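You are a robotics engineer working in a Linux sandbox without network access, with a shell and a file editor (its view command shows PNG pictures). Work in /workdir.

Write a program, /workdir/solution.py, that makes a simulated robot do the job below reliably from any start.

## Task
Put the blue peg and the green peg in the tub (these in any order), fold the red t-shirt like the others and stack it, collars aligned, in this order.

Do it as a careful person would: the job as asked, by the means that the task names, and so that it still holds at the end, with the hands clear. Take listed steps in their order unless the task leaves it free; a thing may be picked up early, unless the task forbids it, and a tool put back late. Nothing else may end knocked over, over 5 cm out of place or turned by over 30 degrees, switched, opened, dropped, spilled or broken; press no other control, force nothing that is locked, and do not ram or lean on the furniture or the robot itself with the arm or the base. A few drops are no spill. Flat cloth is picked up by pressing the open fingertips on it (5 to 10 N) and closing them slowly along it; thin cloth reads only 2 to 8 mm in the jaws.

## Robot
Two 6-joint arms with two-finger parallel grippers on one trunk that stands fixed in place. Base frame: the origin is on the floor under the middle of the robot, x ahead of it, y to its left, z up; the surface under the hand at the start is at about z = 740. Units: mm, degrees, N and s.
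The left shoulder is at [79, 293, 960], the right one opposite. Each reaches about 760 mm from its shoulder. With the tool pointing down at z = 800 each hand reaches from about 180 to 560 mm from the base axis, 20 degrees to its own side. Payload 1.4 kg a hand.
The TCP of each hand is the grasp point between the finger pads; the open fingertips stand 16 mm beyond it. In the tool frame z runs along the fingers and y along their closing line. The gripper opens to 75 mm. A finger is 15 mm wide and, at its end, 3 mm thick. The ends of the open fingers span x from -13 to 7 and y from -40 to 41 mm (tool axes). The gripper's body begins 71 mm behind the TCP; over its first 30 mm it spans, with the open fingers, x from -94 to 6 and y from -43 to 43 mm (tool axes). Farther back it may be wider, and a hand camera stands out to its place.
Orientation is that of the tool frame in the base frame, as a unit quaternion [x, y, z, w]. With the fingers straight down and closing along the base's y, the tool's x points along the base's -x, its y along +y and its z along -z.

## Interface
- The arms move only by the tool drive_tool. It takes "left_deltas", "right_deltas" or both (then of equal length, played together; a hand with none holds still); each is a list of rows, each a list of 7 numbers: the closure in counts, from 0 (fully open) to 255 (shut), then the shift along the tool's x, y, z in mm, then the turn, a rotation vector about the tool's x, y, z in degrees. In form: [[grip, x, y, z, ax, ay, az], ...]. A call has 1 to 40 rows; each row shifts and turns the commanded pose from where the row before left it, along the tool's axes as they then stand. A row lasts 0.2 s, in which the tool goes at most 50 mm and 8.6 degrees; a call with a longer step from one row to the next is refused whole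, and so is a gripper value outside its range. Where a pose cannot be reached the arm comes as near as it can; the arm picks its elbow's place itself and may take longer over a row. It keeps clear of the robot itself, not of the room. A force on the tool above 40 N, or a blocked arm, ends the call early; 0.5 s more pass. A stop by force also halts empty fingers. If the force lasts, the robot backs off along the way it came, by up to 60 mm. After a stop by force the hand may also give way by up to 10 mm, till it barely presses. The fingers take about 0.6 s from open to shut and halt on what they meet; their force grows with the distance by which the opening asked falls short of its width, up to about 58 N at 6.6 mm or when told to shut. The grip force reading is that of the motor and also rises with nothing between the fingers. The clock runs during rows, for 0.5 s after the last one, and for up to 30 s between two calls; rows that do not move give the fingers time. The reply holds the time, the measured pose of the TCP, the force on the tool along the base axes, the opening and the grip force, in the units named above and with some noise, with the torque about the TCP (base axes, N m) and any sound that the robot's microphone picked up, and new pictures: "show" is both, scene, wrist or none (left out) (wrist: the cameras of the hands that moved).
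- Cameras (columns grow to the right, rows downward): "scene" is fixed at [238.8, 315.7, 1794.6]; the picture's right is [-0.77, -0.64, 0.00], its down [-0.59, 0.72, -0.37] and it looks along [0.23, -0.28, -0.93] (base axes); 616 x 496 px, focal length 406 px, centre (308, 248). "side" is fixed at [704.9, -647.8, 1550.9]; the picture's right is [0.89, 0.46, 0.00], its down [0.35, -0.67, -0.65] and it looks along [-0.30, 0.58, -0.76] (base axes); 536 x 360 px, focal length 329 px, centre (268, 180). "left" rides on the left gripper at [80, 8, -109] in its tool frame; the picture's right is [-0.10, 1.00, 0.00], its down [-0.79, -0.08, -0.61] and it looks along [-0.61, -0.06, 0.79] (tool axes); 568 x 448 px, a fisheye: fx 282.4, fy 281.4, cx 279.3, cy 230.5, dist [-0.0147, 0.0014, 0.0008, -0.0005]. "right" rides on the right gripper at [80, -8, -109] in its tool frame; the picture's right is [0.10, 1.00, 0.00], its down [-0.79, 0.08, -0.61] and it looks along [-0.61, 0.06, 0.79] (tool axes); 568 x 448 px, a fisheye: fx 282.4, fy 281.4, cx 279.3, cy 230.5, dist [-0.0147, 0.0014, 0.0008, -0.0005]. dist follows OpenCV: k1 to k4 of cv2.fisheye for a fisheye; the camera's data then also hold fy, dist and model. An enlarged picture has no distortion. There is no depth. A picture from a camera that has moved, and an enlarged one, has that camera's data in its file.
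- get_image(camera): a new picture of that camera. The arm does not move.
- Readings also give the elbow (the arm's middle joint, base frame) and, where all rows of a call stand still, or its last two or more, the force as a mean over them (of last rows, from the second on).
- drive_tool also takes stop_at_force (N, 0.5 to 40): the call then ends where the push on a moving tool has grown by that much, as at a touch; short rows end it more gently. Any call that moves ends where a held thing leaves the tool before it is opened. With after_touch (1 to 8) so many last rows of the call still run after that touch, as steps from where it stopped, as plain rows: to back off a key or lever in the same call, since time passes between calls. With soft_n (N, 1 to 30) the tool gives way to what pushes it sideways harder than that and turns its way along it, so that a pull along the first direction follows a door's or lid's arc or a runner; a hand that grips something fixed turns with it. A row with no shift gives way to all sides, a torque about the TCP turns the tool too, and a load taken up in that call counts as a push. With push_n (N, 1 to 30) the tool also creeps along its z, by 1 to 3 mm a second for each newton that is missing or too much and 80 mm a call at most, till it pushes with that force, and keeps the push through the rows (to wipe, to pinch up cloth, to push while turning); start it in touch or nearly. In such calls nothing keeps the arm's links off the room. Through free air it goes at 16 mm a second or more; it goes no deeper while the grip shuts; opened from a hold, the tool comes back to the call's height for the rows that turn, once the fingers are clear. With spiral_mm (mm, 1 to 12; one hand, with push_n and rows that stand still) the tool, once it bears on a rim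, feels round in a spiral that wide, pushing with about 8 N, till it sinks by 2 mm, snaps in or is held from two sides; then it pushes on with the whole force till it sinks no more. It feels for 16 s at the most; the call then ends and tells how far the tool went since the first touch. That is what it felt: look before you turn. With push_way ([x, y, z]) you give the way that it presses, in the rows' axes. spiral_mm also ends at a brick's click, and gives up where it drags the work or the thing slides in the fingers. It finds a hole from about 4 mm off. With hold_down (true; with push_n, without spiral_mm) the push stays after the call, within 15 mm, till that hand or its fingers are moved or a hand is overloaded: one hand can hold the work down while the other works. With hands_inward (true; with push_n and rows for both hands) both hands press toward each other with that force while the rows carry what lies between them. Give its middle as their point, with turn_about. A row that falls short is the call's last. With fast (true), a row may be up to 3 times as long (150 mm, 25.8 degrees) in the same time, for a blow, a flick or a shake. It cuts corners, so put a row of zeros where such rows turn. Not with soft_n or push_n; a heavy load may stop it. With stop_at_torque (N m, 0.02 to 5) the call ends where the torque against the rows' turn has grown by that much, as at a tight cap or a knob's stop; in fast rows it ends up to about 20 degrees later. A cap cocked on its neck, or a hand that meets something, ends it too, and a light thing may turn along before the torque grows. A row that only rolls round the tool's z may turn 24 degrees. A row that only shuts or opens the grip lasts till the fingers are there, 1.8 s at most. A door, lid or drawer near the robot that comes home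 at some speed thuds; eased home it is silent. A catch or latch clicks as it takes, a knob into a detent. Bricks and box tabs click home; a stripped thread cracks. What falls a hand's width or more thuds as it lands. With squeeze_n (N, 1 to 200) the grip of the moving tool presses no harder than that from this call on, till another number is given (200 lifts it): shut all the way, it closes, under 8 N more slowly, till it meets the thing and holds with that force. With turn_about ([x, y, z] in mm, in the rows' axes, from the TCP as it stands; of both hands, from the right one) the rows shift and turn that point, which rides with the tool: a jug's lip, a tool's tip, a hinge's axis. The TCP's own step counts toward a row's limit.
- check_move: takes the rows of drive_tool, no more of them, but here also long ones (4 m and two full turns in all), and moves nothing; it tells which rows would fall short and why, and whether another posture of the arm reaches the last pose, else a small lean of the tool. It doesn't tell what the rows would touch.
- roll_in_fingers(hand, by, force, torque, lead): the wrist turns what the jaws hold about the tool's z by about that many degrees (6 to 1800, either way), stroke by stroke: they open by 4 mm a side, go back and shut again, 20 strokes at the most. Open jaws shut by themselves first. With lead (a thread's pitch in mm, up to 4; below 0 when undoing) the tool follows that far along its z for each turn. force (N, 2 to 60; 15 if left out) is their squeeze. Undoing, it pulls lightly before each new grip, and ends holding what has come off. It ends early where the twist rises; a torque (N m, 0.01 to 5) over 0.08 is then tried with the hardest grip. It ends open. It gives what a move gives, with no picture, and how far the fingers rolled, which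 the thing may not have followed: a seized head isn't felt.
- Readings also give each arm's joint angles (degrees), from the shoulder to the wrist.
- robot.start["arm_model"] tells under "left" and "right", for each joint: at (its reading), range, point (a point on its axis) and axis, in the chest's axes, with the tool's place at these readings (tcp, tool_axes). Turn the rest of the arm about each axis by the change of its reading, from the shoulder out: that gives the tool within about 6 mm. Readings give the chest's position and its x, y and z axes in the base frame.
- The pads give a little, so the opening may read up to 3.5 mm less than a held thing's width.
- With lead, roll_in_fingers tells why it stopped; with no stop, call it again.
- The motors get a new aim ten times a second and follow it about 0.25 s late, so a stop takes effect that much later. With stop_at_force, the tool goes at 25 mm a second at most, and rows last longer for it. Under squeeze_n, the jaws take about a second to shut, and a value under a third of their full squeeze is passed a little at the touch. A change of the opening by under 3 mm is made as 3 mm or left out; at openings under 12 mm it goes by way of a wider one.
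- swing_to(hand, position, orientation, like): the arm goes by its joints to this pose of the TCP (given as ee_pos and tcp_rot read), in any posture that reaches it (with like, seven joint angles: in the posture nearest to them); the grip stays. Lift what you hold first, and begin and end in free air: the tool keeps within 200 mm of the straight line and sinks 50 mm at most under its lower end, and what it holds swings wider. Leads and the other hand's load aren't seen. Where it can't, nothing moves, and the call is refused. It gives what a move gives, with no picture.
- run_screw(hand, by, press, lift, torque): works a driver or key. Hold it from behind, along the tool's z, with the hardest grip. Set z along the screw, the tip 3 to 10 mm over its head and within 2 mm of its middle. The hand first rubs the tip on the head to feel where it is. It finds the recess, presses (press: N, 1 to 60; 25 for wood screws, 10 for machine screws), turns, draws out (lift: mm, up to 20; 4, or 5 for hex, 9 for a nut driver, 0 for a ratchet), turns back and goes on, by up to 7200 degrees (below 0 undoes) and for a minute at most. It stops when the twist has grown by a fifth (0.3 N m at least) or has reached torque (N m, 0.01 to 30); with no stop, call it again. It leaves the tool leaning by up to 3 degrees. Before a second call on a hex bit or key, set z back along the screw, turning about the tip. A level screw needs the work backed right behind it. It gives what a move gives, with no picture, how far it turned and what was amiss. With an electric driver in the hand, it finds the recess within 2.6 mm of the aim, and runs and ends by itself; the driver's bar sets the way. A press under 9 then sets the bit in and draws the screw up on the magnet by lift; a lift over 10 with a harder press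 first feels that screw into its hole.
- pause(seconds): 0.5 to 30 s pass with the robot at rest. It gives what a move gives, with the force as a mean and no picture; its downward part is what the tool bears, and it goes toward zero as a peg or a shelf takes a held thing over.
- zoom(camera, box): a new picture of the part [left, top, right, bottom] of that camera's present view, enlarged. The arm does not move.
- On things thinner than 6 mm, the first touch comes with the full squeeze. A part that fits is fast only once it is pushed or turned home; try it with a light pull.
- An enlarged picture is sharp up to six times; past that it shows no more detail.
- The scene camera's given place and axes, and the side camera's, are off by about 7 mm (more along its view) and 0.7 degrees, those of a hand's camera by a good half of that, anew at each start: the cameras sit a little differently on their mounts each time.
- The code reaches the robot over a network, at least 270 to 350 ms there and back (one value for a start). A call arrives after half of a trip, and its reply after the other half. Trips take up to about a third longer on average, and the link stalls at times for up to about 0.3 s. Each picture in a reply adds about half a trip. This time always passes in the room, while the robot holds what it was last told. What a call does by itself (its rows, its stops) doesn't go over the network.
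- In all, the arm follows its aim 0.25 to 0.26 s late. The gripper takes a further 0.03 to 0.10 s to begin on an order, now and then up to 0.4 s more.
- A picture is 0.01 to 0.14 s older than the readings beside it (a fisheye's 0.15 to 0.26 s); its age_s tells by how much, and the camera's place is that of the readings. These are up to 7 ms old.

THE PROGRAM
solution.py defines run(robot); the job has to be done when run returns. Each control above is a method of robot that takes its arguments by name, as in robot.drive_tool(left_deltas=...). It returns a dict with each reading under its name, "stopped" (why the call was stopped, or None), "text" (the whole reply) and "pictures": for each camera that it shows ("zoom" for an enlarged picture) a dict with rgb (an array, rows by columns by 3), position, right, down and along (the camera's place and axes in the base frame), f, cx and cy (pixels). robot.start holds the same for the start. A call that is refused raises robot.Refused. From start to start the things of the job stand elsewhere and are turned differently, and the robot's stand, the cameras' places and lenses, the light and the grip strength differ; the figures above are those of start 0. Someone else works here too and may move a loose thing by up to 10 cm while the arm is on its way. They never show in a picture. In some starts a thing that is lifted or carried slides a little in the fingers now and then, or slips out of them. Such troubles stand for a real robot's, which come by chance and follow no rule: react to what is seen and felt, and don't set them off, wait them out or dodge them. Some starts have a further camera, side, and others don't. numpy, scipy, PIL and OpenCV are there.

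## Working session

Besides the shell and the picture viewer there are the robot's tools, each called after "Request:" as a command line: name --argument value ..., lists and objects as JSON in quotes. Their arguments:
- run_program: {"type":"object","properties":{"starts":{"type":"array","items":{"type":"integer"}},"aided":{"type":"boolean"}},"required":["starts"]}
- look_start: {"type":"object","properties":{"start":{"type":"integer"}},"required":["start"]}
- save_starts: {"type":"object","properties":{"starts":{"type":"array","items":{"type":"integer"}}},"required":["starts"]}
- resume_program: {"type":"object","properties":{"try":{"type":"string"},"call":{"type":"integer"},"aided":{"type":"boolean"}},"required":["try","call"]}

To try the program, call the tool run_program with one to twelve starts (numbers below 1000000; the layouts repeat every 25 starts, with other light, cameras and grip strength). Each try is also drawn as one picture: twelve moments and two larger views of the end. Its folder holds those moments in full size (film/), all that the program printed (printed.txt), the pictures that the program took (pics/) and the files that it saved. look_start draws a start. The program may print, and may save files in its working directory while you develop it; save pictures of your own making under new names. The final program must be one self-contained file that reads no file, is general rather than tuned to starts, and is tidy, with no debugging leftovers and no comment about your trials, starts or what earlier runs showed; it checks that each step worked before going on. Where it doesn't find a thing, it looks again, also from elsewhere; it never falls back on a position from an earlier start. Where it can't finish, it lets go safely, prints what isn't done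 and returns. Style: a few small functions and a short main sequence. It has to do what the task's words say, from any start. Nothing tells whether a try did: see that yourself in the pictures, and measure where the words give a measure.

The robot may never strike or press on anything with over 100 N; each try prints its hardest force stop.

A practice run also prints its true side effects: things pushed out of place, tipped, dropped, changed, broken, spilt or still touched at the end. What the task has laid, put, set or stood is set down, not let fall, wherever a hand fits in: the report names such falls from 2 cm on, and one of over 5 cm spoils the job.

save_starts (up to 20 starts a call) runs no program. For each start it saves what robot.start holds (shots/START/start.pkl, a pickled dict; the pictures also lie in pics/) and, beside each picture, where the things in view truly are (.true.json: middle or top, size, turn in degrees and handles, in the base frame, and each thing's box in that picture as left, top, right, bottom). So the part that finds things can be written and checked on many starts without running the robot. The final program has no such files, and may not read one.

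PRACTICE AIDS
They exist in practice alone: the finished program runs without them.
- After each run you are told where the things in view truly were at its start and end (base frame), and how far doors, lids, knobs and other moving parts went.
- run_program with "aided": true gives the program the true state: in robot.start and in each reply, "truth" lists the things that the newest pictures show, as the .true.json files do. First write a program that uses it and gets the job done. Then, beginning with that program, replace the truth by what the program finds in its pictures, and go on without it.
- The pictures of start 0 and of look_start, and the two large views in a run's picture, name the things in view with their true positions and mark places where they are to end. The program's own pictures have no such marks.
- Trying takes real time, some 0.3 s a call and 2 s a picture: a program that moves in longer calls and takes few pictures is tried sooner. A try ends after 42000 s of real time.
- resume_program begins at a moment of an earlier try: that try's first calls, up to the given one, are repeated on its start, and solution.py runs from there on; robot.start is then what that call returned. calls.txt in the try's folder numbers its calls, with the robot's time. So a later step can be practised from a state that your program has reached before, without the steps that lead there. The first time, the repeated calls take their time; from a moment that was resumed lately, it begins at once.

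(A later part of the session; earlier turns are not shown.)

View /workdir/m0.png

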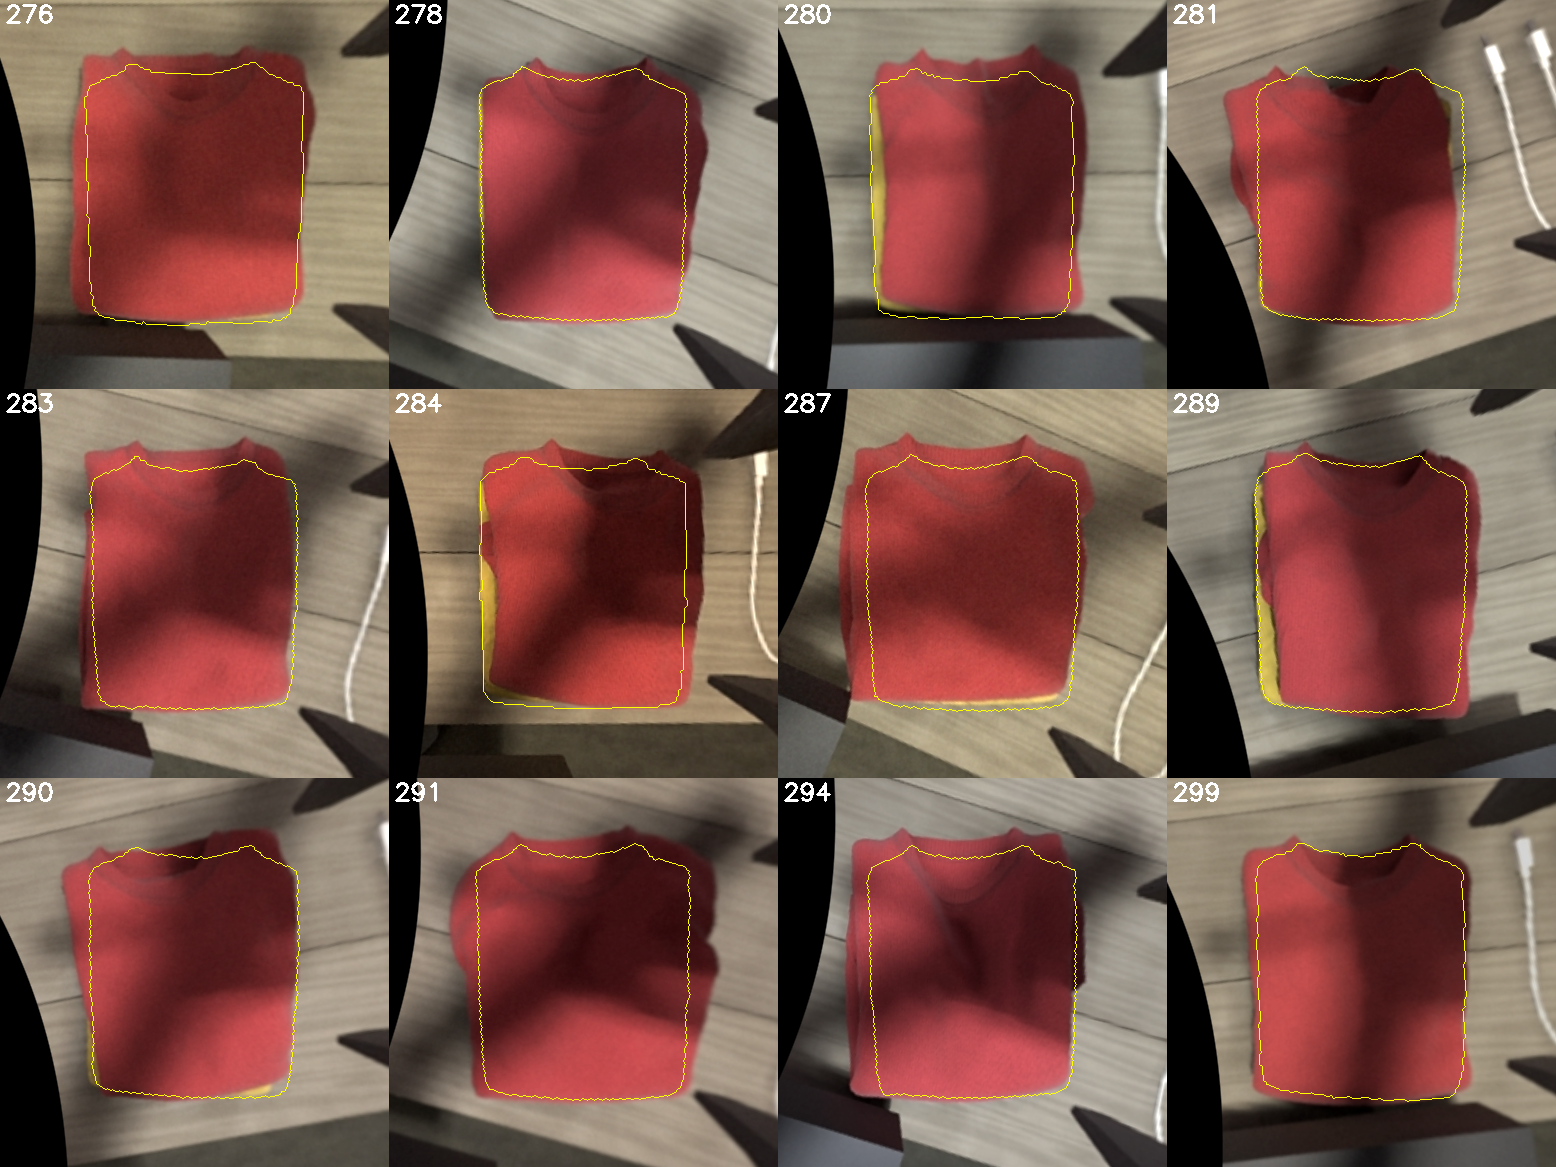

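```bash
cd /workdir/fin; cat lay.py stk.py full.py; python3 lay.py; python3 measure.py 035
```

```text
import json,pickle,glob,numpy as np
from finals import S
def things(n):
    T={}
    for f in glob.glob(f'/workdir/shots/{n}/pics/*.true.json'): T.update({t['name']:t for t in json.load(open(f))['things']})
    return T
from cmp import PILES as P0
PILES=list(P0)
for n in range(13,25):
    t=things(n).get('folded yellow t-shirt'); PILES.append((*t['centre'][:2],S.wrap(t['yaw']+90,180)) if t else None)
class R: pass
def rig(n=0):
    r=R(); r.start=pickle.load(open(f'/workdir/shots/{n}/start.pkl','rb')); return S.Rig(r)
def shirt(n):
    T=things(n)['red t-shirt']; nk=np.array(T['neck'][:2]); h=np.array(T['own_corners'])[:2,:2].mean(0); return S.Frame((nk[0]-12,nk[1]),S.bearing(h-nk))
def plan(g,n,length=235,dx=0,room=20):
    s=shirt(n); pk=R(); pk.frame=S.Frame((S.COLLAR_X+abs(s.yaw),s.origin[1]),s.yaw).moved(72+dx,0); pk.width=178
    pile=S.Frame(PILES[n][:2],PILES[n][2]); crease=pile.moved(6-length/2,-4)
    c=S.Carry(g,pk,crease.moved(np.clip(S.CREASE_LEAST_X-crease.origin[0],0,7),0),room); return c,pile,crease
if __name__=='__main__':
    np.set_printoptions(precision=0,suppress=True); g=rig()
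    for n in range(25):
        if PILES[n] is None: print(n,None); continue
        c,pile,crease=plan(g,n); o,st=c.plan_sweep()
        print(n,PILES[n],'u',c.u,'goal',crease.local(c.goal.origin),'release',crease.local(c.release.origin),'over',crease.local(o.origin),st,'splay',list(c.first_splay.values()),list(c.last_splay.values()),'packet',c.packet.origin,round(c.packet.yaw))
import os,sys,traceback,numpy as np
from cmp import load,Mock,YEL
import lay
np.set_printoptions(precision=0,suppress=True,linewidth=200)
for n in range(25):
  for dx,room in ((0,20),):
    S=load('/workdir/fin/final.py'); S.FRICTION_LAG*=0; S.LAG_PER_REACH*=0; S.STEADY_SAG*=0; S.STIFFNESS*=1e6
    s=lay.shirt(n); m=Mock(S,n,s,S.Frame(lay.PILES[n][:2],lay.PILES[n][2])); rig=S.Rig(m); rig.park()
    pk=lay.R(); pk.frame=S.Frame((S.COLLAR_X+abs(s.yaw),s.origin[1]),s.yaw).moved(72+dx,0); pk.width=178; pk.length=235
    pl=lay.R(); pl.frame=m.pile; pl.size=np.array([219,181]); info=[]
    I=S.Carry.__init__
    def init(self,*a): I(self,*a); info.append((list(self.first_splay.values()),list(self.last_splay.values())))
    S.Carry.__init__=init
    worst=[0]; inv=S.Arm.inverse; C=S.Arm.commands
    def commands(self,goals):
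        q=self.q
        for g in goals:
            q,miss=self.inverse(g['tip'],g['frame'],q)
            if miss>worst[0]: worst[:]=[round(miss,1),self.name,[f.name for f in traceback.extract_stack()][-4:-2]]
        return C(self,goals)
    S.Arm.commands=commands
    W=S.Arm.way_up
    def way_up(self): p=W(self); info.append(p-self.goal['tip']); return p
    S.Arm.way_up=way_up
    try: S.place_on_pile(rig,pk,pl,room)
    except Exception as e: print('FAIL',n,e)
    print(n,*info,worst if worst[0]>1 else '',m.warn or '',end=' ')
  print()
import sys,os,json,traceback,time
import numpy as np,cv2
from cmp import load,Mock,YEL,PILES
class M(Mock):
    def render(s,p):
        p=super().render(p); S=s.S; im=p['rgb']
        def poly(f,a,b,z,c,r=0):
            q=np.array([f.world(x*(a-r)+r*np.cos(t),y*(b-r)+r*np.sin(t)) for k,(x,y) in enumerate(((1,1),(-1,1),(-1,-1),(1,-1))) for t in np.linspace(k*np.pi/2,(k+1)*np.pi/2,6)])
            d=np.concatenate([np.linspace(a,b,6) for a,b in zip(q,np.roll(q,-1,0))]); cv2.fillPoly(im,[np.clip(S.project(p,np.c_[d,np.full(len(d),z)]),-5000,5000).round().astype(np.int32)],c)
        poly(s.tub,65,50,790,(240,240,235),20); poly(s.tub,61,46,790,(200,200,195),17)
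        for k,f in s.pegs.items():
            if s.held.get(k) is None: poly(f,41,11,748,dict(blue=(50,90,200),green=(50,160,80))[k])
        return p
    def drive_tool(s,**k):
        r=super().drive_tool(**k); S=s.S; s.n+=1
        for h,a in s.arms.items():
            tip,R=a.pose()
            for c,f in s.pegs.items():
                if s.w[h]<8 and s.held.get(c) is None and np.linalg.norm(tip[:2]-f.origin)<15 and tip[2]<770: s.held[c]=h
                if s.held.get(c)==h and s.w[h]>30: s.held[c]=None; s.pegs[c]=S.Frame(tip[:2]+(15*s.tub.axes[1]*(1 if c=='blue' else -1) if tip[1]<-100 else 0),S.bearing(np.cross(R[:,1],S.UP)))
        if s.n in s.stops: r['stopped']='force'
        return r
n=int(sys.argv[1]); os.chdir('/tmp'); S=load('/workdir/fin/final.py'); S.FRICTION_LAG*=0; S.LAG_PER_REACH*=0; S.STEADY_SAG*=0; S.STIFFNESS*=1e6
TT={t['name']:t for t in json.load(open(f'/workdir/shots/{n}/pics/000_scene.true.json'))['things']}; T=TT['red t-shirt']
nk=np.array(T['neck'][:2]); h=np.array(T['own_corners'])[:2,:2].mean(0); yaw=np.degrees(np.arctan2(*(h-nk)[::-1]))
m=M(S,n,S.Frame((nk[0]-12,nk[1]),yaw),S.Frame(PILES[n][:2],PILES[n][2])); m.tub=S.Frame((580,-380),70); m.pegs=dict(blue=S.Frame((560,330),30),green=S.Frame((400,400),100)); m.held={}; m.n=0; m.stops=eval(os.environ.get('STOPS','()'))
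def after(name,fn):
    f=getattr(S,name)
    def g(*a,**k): r=f(*a,**k); fn(r,*a); return r
    setattr(S,name,g)
def hem(r,rig,sh,side,*a): m.stage[side]=1
def slv(r,rig,sh,side,*a): m.stage[side]=2
def col(*a): m.poly=m.shirt.world(170,0)+YEL*[.85,1]@m.shirt.axes*1.03; m.z=754
def br(*a): m.poly=m.shirt.world(170,0)+YEL@m.shirt.axes*1.03; print('brushed')
def stk(*a): m.poly=m.pile.origin+YEL@m.pile.axes*1.03; m.z=794
after('fold_hem',hem); after('fold_sleeve',slv); after('fold_collar',col); after('brush_collar',br); after('place_on_pile',stk); after('fit_errors',lambda r,*a:print('fit',r))
lg=S.let_go_safely
def let(rig,t):
    if not isinstance(t,S.Trouble): traceback.print_exc()
    lg(rig,t)
S.let_go_safely=let
t=time.process_time(); S.run(m); print(m.n,m.warn,{k:m.tub.local(f.origin).round() for k,f in m.pegs.items()},round(time.process_time()-t))
0 (339, -402, 4) u 75 goal [0. 0.] release [0. 0.] over [105.   0.] 0.5 splay [0, -20] [0, -25] packet [280.  16.] -1
1 (276, -421, -1) u 80 goal [2. 0.] release [2. 0.] over [102.   0.] 1 splay [-10, -25] [-10, -25] packet [283. -44.] 4
2 (298, -392, 3) u 75 goal [0. 0.] release [0. 0.] over [105.   0.] 0.5 splay [-10, -25] [-10, -25] packet [286. -26.] 7
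3 (355, -392, 20) u 75 goal [0. 0.] release [0. 0.] over [105.   0.] 0 splay [-5, -25] [-5, -25] packet [282. -31.] 4
4 (289, -352, 10) u 75 goal [0. 0.] release [0. 0.] over [105.  -0.] 0 splay [-20, -25] [-25, -25] packet [284.  84.] 5
5 (272, -333, -2) u 75 goal [ 6. -0.] release [ 6. -0.] over [111.   0.] 0 splay [-15, -25] [-15, -25] packet [283.  93.] 4
6 (347, -464, -20) u 75 goal [0. 0.] release [0. 0.] over [105.  70.] 1 splay [20, -25] [35, -25] packet [280.  18.] 1
7 (319, -392, 0) u 75 goal [0. 0.] release [0. 0.] over [105.   0.] 0.5 splay [0, -25] [0, -25] packet [281.  48.] 3
8 (291, -449, 12) u 75 goal [ 0. 10.] release [ 7. 22.] over [105.  22.] 0.5 splay [-25, -25] [-25, -25] packet [282. -13.] 4
9 (311, -453, -2) u 75 goal [0. 0.] release [0. 0.] over [105.   0.] 1 splay [5, -20] [5, -25] packet [280.  13.] -1
10 (342, -431, 6) u 75 goal [0. 0.] release [0. 0.] over [105.   0.] 0.5 splay [0, -25] [0, -25] packet [285.  -4.] 7
11 (327, -391, 11) u 75 goal [0. 0.] release [0. 0.] over [105.  -0.] 0 splay [-5, -25] [-5, -25] packet [282.  29.] 3
12 (290, -488, 23) u 85 goal [ 5. 10.] release [26. 58.] over [95. 58.] 0.5 splay [-25, -25] [-35, -25] packet [280. -74.] 1
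13 (329.0, -399.0, 14.0) u 75 goal [0. 0.] release [0. 0.] over [105.   0.] 0 splay [-10, -25] [-10, -25] packet [282.  -2.] 3
14 (308.0, -305.0, -16.0) u 75 goal [0. 0.] release [0. 0.] over [105.  -0.] 0.5 splay [0, -25] [0, -25] packet [288. 118.] 10
15 (341.0, -475.0, -13.0) u 75 goal [0. 0.] release [0. 0.] over [105.  50.] 1 splay [20, -25] [30, -25] packet [280. -47.] 1
16 (337.0, -460.0, 14.0) u 75 goal [-0.  6.] release [-0.  6.] over [105.   6.] 0.5 splay [-5, -25] [-5, -25] packet [286. -83.] 7
17 (386.0, -397.0, -2.0) u 75 goal [0. 0.] release [0. 0.] over [105.  10.] 1 splay [0, -25] [0, -25] packet [282.  48.] 3
18 (355.0, -360.0, -18.0) u 75 goal [0. 0.] release [0. 0.] over [105.  20.] 1 splay [5, -25] [5, -25] packet [283.  72.] 4
19 (299.0, -457.0, 17.0) u 80 goal [ 5. 10.] release [11. 22.] over [100.  22.] 0.5 splay [-25, -25] [-25, -25] packet [286. -86.] 8
20 (280.0, -342.0, -3.0) u 75 goal [0. 0.] release [0. 0.] over [105.  -0.] 0 splay [-10, -25] [-10, -25] packet [288.  70.] 10
21 (354.0, -241.0, -4.0) u 75 goal [0. 0.] release [0. 0.] over [105.  -0.] 0 splay [0, -25] [0, -25] packet [281. 130.] 3
22 (369.0, -374.0, -4.0) u 75 goal [0. 0.] release [0. 0.] over [105.  -0.] 1 splay [0, -25] [0, -25] packet [286.   5.] 8
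23 (332.0, -420.0, -11.0) u 75 goal [0. 0.] release [0. 0.] over [105.  20.] 1 splay [5, -25] [5, -25] packet [287. -27.] 9
24 (287.0, -355.0, -9.0) u 75 goal [0. 0.] release [0. 0.] over [105.   0.] 0.5 splay [0, -20] [0, -25] packet [280. 103.] -1
276 pile [225. 186.] red [214. 205.] over rear/right/front/left [-12.  25.   1.  -5.] yaw -0 L [81. 80. 78. 74. 84. 88.] R [ 92. 101. 107. 111. 113. 116.]
278 pile [216. 177.] red [211. 196.] over rear/right/front/left [ 4. 10. -9.  9.] yaw 2 L [78. 83. 86. 89. 94. 98.] R [82. 91. 93. 95. 99. 91.]
280 pile [214. 174.] red [212. 166.] over rear/right/front/left [-5. -3.  3. -5.] yaw -3 L [72. 82. 79. 75. 74. 76.] R [80. 76. 82. 83. 81. 78.]
281 pile [216. 178.] red [206. 203.] over rear/right/front/left [-5.  9. -4. 15.] yaw 10 L [ 73.  74.  92. 103. 104.  92.] R [89. 97. 92. 79. 75. 62.]
283 pile [216. 177.] red [213. 180.] over rear/right/front/left [-8. -6.  6.  9.] yaw 2 L [83. 87. 97. 84. 91. 95.] R [77. 77. 80. 81. 80. 78.]
284 pile [215. 176.] red [211. 179.] over rear/right/front/left [-2.  6. -3. -3.] yaw 0 L [70. 75. 79. 82. 85. 85.] R [89. 93. 94. 91. 91. 80.]
287 pile [218. 183.] red [214. 194.] over rear/right/front/left [ 5.  2. -9.  9.] yaw 3 L [ 84.  90.  94.  87. 101.  82.] R [90. 86. 93. 92. 89. 87.]
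289 pile [222. 181.] red [213. 184.] over rear/right/front/left [-2.  6. -7. -3.] yaw 3 L [73. 85. 82. 87. 86. 84.] R [95. 92. 93. 88. 85. 85.]
290 pile [215. 180.] red [207. 200.] over rear/right/front/left [-7.  1. -1. 19.] yaw 9 L [ 70.  74.  81. 104. 109.  87.] R [67. 89. 89. 87. 82. 81.]
291 pile [219. 184.] red [218. 196.] over rear/right/front/left [-3.  4.  2.  9.] yaw -1 L [ 91. 100.  99.  94.  93.  97.] R [75. 80. 96. 83. 84. 83.]
294 pile [216. 179.] red [218. 199.] over rear/right/front/left [-7.  3. 10. 18.] yaw -1 L [102. 103. 103. 100. 105. 107.] R [73. 75. 87. 89. 92. 91.]
299 pile [220. 178.] red [213. 184.] over rear/right/front/left [  5.   5. -12.   1.] yaw 2 L [79. 86. 87. 85. 88. 88.] R [94. 91. 92. 91. 88. 86.]
```

View /workdir/m0.png

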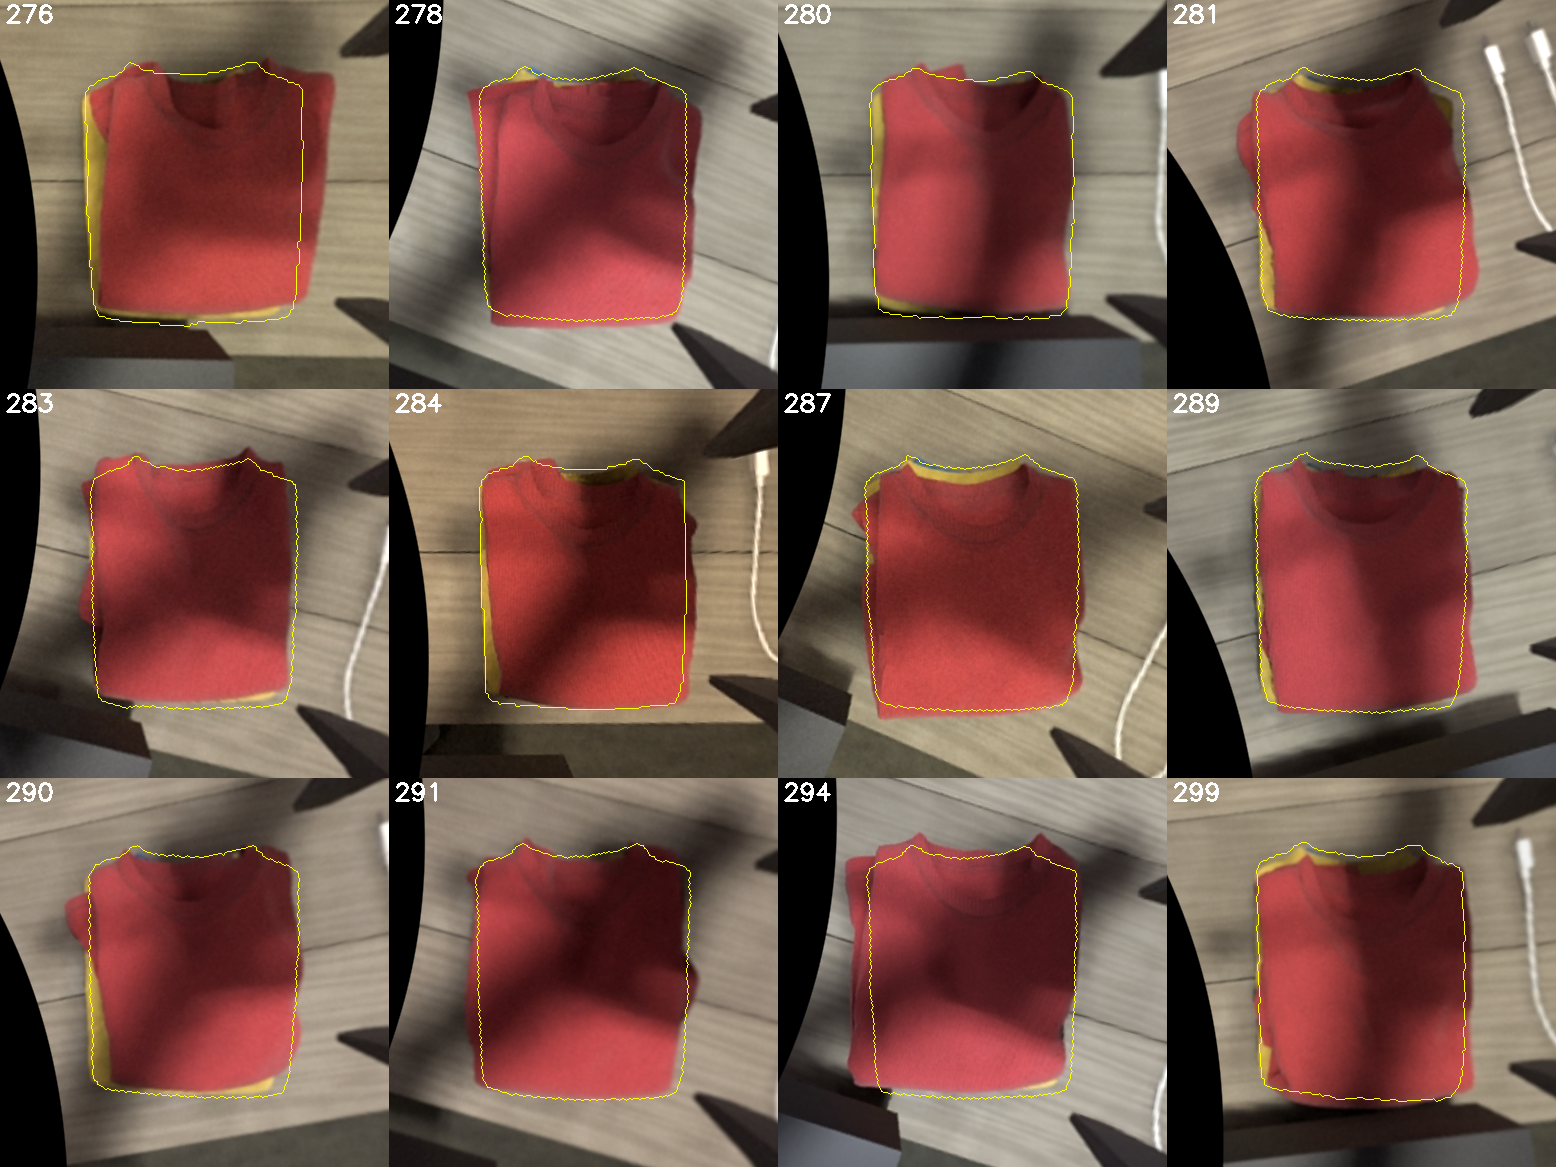

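```bash
cd /workdir/runs; ls 035_start281 035_start281/film; grep -n "scoop_up\|carry_over\|lay_off" 035_start281/log.txt | cut -c1-220; grep -n "scoop_up\|carry_over\|lay_off" 035_start290/log.txt | cut -c1-220
```

```text
035_start281:
calls.txt
film
film.png
folded.pkl
log.txt
pics
printed.txt
solution.py
strip.pkl
w00_scene_hoist.png
w00_side_hoist.png
w01_scene_mid.png
w01_side_mid.png

035_start281/film:
00_0s.png
01_20s.png
02_43s.png
03_61s.png
04_81s.png
05_107s.png
06_130s.png
07_166s.png
08_190s.png
09_215s.png
10_275s.png
11_308s.png
72: 220.9 scoop_up l goal [343. 124. 856.] off [-2.  1. -2.] rot [-0. -0. -0.] F [1. 2. 2.] w 49.9 q [  2.  17. 154. -37.  35.  52.] 
73: 220.9 scoop_up r goal [347. -95. 856.] off [-2. -0. -2.] rot [ 0. -0.  1.] F [ 1. -0.  3.] w 49.4 q [  8.  19. 152. -40.  40.  60.] 
76: 226.9 scoop_up l goal [373.  64. 767.] off [1. 1. 4.] rot [ 0. -0.  0.] F [-0.  2.  5.] w 49.9 q [ 13.  48. 144. -66.  44.  64.] 
77: 226.9 scoop_up r goal [374. -33. 766.] off [4. 0. 5.] rot [-1. -0. -1.] F [-3. -2.  4.] w 49.4 q [ 18.  49. 140. -66.  48.  69.] 
78: 229.8 scoop_up l goal [369.  71. 749.] off [ 6. -2.  7.] rot [ 1. -1.  1.] F [-0.  0.  4.] w 6.2 q [ 12.  53. 142. -71.  43.  63.] 
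79: 229.8 scoop_up r goal [371. -41. 748.] off [4. 3. 5.] rot [-1. -0. -1.] F [0. 1. 5.] w 7.5 q [ 18.  54. 139. -70.  48.  69.] 
80: 238.4 carry_over r goal [ 428. -473.  937.] off [ 3.  3. -0.] rot [-2. -0.  0.] F [-7.  5. -3.] w 7.2 q [-27.  42.  53.  85.  90.  20.] 
81: 238.4 carry_over l goal [ 460. -372.  945.] off [-4. -0. -4.] rot [-1.  0.  0.] F [-8. 12.  2.] w 6.2 q [ 55.  81.  35. -19.  82. 114.] 
82: 245.6 carry_over r goal [ 304. -508.  810.] off [-5.  3. -1.] rot [0. 1. 1.] F [ 1. -5. -2.] w 7.2 q [-62.  49.  91.  67.  46. -23.] 
83: 245.6 carry_over l goal [ 339. -405.  812.] off [-1. -1.  4.] rot [ 0.  1. -1.] F [ 4. -9. -2.] w 6.2 q [ 62.  89.  34. -17.  75.  96.] 
84: 247.3 lay_off l goal [ 339. -405.  810.] off [-0. -2.  5.] rot [ 1.  0. -0.] F [  6. -10.  -4.] w 6.2 q [ 63.  88.  36. -18.  78.  87.] 
85: 251.9 lay_off l goal [ 339. -331.  820.] off [-2. -2. -6.] rot [-1.  0. -0.] F [ 3. -7. -5.] w 25.4 q [ 59.  69.  76. -37.  75.  86.] 
86: 253.4 lay_off r goal [ 304. -508.  808.] off [-3.  3. -1.] rot [0. 1. 1.] F [ 1. -6. -2.] w 7.2 q [-62.  46.  95.  62.  45. -24.] 
87: 258.1 lay_off r goal [ 308. -580.  822.] off [-2.  6.  0.] rot [-1.  1.  1.] F [ 1. -5. -1.] w 25.7 q [-60.  31. 102.  42.  61. -18.] 
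72: 211.3 scoop_up l goal [353.  48. 856.] off [ -9.   4. -11.] rot [-3.  1. -1.] F [2. 1. 3.] w 50.2 q [ 19.  21. 153. -49.  52.  67.] 
73: 211.3 scoop_up r goal [ 367. -155.  856.] off [-7. -1. -7.] rot [2. 1. 2.] F [-0. -1.  2.] w 51.7 q [ -4.  21. 140. -12.  30.  36.] 
76: 217.1 scoop_up l goal [386. -11. 766.] off [3. 2. 4.] rot [ 1. -0. -0.] F [-2.  3.  3.] w 50.2 q [ 27.  51. 136. -70.  59.  74.] 
77: 217.1 scoop_up r goal [391. -92. 765.] off [3. 0. 4.] rot [-1.  0. -0.] F [-2. -2.  4.] w 51.7 q [  7.  47. 135. -52.  36.  55.] 
78: 219.9 scoop_up l goal [382.  -4. 748.] off [ 4. -2.  6.] rot [ 1. -0.  0.] F [-0. -0.  5.] w 8.4 q [ 26.  55. 136. -75.  59.  74.] 
79: 219.9 scoop_up r goal [ 388. -100.  746.] off [2. 2. 4.] rot [-1.  0. -1.] F [-1.  1.  3.] w 11.0 q [  6.  51. 135. -55.  36.  52.] 
80: 227.8 carry_over r goal [ 410. -488.  939.] off [0. 2. 2.] rot [-2.  0.  0.] F [-8.  4. -4.] w 10.6 q [-33.  43.  52.  85.  78.   6.] 
81: 227.8 carry_over l goal [ 428. -399.  945.] off [-4. -2. -5.] rot [-1.  1.  0.] F [-6. 10.  2.] w 8.0 q [ 61.  82.  31. -18.  95. 115.] 
82: 233.4 carry_over r goal [ 296. -517.  810.] off [-5.  2. -1.] rot [-0.  1.  1.] F [ 2. -5. -1.] w 10.6 q [-60.  51.  84.  70.  51. -30.] 
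83: 233.4 carry_over l goal [ 315. -426.  812.] off [ 2. -2. 11.] rot [ 1.  1. -1.] F [ 4. -5. -2.] w 8.0 q [ 67.  90.  32. -18.  87.  98.] 
84: 235.1 lay_off l goal [ 315. -426.  810.] off [ 1. -1.  2.] rot [ 1.  0. -0.] F [  5. -10.  -4.] w 8.0 q [ 68.  90.  32. -18.  90.  89.] 
85: 239.4 lay_off l goal [ 316. -352.  823.] off [-2.  1. -5.] rot [-0.  0.  0.] F [ 2. -6. -4.] w 25.8 q [ 65.  68.  77. -40.  87.  88.] 
86: 241.0 lay_off r goal [ 296. -517.  807.] off [-2.  2.  1.] rot [-1.  0.  1.] F [ 1. -5. -1.] w 10.6 q [-59.  44.  92.  60.  53. -26.] 
87: 245.7 lay_off r goal [ 300. -588.  819.] off [-1.  5.  1.] rot [-2.  1.  1.] F [ 2. -5. -0.] w 25.8 q [-56.  30. 101.  40.  70. -21.] 
```

```bash
cd /workdir/runs; ls -ld --time-style=full-iso 03[2-7]_start* | awk '{print $7,$9}' | sed 's/\.[0-9]* / /' | awk 'NR%4==1'; ls -l --time-style=full-iso ../fin/*.py | awk '{print $7,$9}' | sort | tail -5; grep -h TRUTH 035_start*/log.txt | head -40 | cut -c1-260
```

```text
01:14:25 032_start274
03:21:50 034_start280
03:25:18 034_start287
03:23:30 034_start294
04:49:56 035_start280
04:53:11 035_start287
04:49:06 035_start294
22:37:04.544323254 ../fin/measure.py
22:39:19.773641521 ../fin/pats.py
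22:41:13.510506932 ../fin/flips.py
22:44:22.199644236 ../fin/halves.py
22:46:13.015649533 ../fin/full_exp.py
TRUTH hoist [229.  14.  14.] [197. -17.  19.] [ 68. -71. 158.] [ 29. -56. 190.] [  9.  -9. 280.]
TRUTH mid [229.  15.  13.] [196. -15.  19.] [133. -86.  11.] [ 84. -43.  31.] [ 96.  -6. 123.]
TRUTH folded [110.  22.  10.] [ 80. -15.  13.] [ 32. -93.   6.] [ -5. -55.  24.] [ 91. -13.   8.]
TRUTH hoist [203.  14.   9.] [199.  -4.  24.] [ 49. -63. 161.] [ 16. -66. 198.] [ -9.  -7. 288.]
TRUTH mid [202.  15.   9.] [199.  -2.  27.] [ 92. -81.   5.] [ 58. -53.  40.] [ 70.  -8. 126.]
TRUTH folded [84. 16.  9.] [84. -0. 23.] [-15. -91.   1.] [-17. -70.  24.] [ 85. -16.  17.]
TRUTH hoist [216.   7.  27.] [183.  25.  11.] [ 13.  72. 202.] [ 52.  83. 143.] [-11.   7. 284.]
TRUTH mid [215.   8.  28.] [183.  26.  11.] [66. 71. 51.] [74. 83. 14.] [ 73.   5. 125.]
TRUTH folded [101.   6.  17.] [69. 23.  8.] [-2. 72. 23.] [-29.  89.  11.] [88.  9. 23.]
TRUTH hoist [211.   5.  17.] [210. -13.  11.] [ 26.  62. 204.] [ 25. 109. 140.] [ -0.  -3. 283.]
TRUTH mid [212.   8.  18.] [210. -14.  11.] [95. 68. 44.] [ 85. 105.   5.] [ 75.  -3. 119.]
TRUTH folded [92.  6. 16.] [ 88. -21.   9.] [ 3. 59. 20.] [-27. 104.   3.] [ 88. -11.  10.]
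TRUTH hoist [207.   9.   6.] [211.  -3.  11.] [ 27.  65. 215.] [ 64.  91. 155.] [  1.   5. 286.]
TRUTH mid [207.   9.   6.] [211.  -3.  12.] [94. 66. 56.] [105.  89.   8.] [ 80.   3. 128.]
TRUTH folded [78.  4.  6.] [ 82. -10.   9.] [ 0. 60. 29.] [-22.  86.   9.] [91. -2. 12.]
TRUTH hoist [204.   5.  20.] [192.   4.   9.] [ 18.  72. 205.] [ 63.  71. 158.] [-11.  13. 282.]
TRUTH mid [204.   5.  20.] [192.   4.   9.] [59. 71. 36.] [73. 84. 14.] [ 75.  11. 117.]
TRUTH folded [94.  1. 18.] [80. -4.  9.] [-33.  60.  26.] [-37.  79.  13.] [71. 10. 20.]
TRUTH hoist [214.  10.  17.] [215.  -2.  11.] [ 39.  65. 222.] [ 33. -70. 212.] [ -4.   2. 278.]
TRUTH mid [214.   9.  17.] [214.  -3.  13.] [124.  59.  45.] [106. -68.  40.] [ 88.   2. 120.]
TRUTH folded [93. 12. 14.] [95. -2.  6.] [23. 59.  9.] [  8. -68.  19.] [102.   5.  16.]
TRUTH hoist [219.  -9.  19.] [208.   2.  11.] [ 28.  71. 205.] [ 66.  56. 140.] [  1.   6. 273.]
TRUTH mid [220.  -1.  25.] [207.   2.  10.] [98. 72. 52.] [89. 92.  5.] [ 91.   6. 119.]
TRUTH folded [107.   6.  19.] [92.  1.  8.] [13. 70. 25.] [-28.  90.   4.] [94. -3. 20.]
TRUTH hoist [210.   2.   9.] [188.   4.  21.] [ 41.  59. 218.] [ 31. -69. 208.] [ -8.  -1. 274.]
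TRUTH mid [210.   3.   9.] [188.   6.  21.] [136. -75.  15.] [109. -66.  54.] [ 86.   2. 120.]
TRUTH folded [83.  9.  9.] [69.  4. 12.] [ 14. -74.  11.] [ 15. -65.  26.] [96.  2.  7.]
TRUTH hoist [217.  13.  17.] [188.  -3.  17.] [ 39.  33. 191.] [ 28. -65. 209.] [ -6.  -6. 286.]
TRUTH mid [217.  13.  17.] [188.  -3.  17.] [106. -97.   7.] [ 67. -49.  32.] [ 76.  -7. 127.]
TRUTH folded [98. 17. 15.] [71. -3. 12.] [ -9. -97.   1.] [-19. -44.  26.] [96. -4.  6.]
TRUTH hoist [220.  25.  18.] [209. -13.   8.] [ 53. -74. 162.] [ 26. -61. 206.] [  2.  -9. 284.]
TRUTH mid [221.  27.  19.] [210. -13.   8.] [121. -84.  20.] [ 83. -41.  29.] [ 79.  -9. 124.]
TRUTH folded [92. 37. 12.] [ 84. -11.   6.] [  8. -82.  14.] [-17. -43.  23.] [ 94. -14.   9.]
TRUTH hoist [202.  -3.  31.] [193.  11.   9.] [ 19.  60. 209.] [ 49.  89. 143.] [-10.  -5. 277.]
TRUTH mid [202.  -3.  30.] [192.  12.   9.] [79. 61. 44.] [74. 84.  2.] [ 72.  -6. 118.]
TRUTH folded [90. -4. 17.] [76.  9.  8.] [-6. 58. 25.] [-42.  86.   9.] [89. -8. 18.]
```

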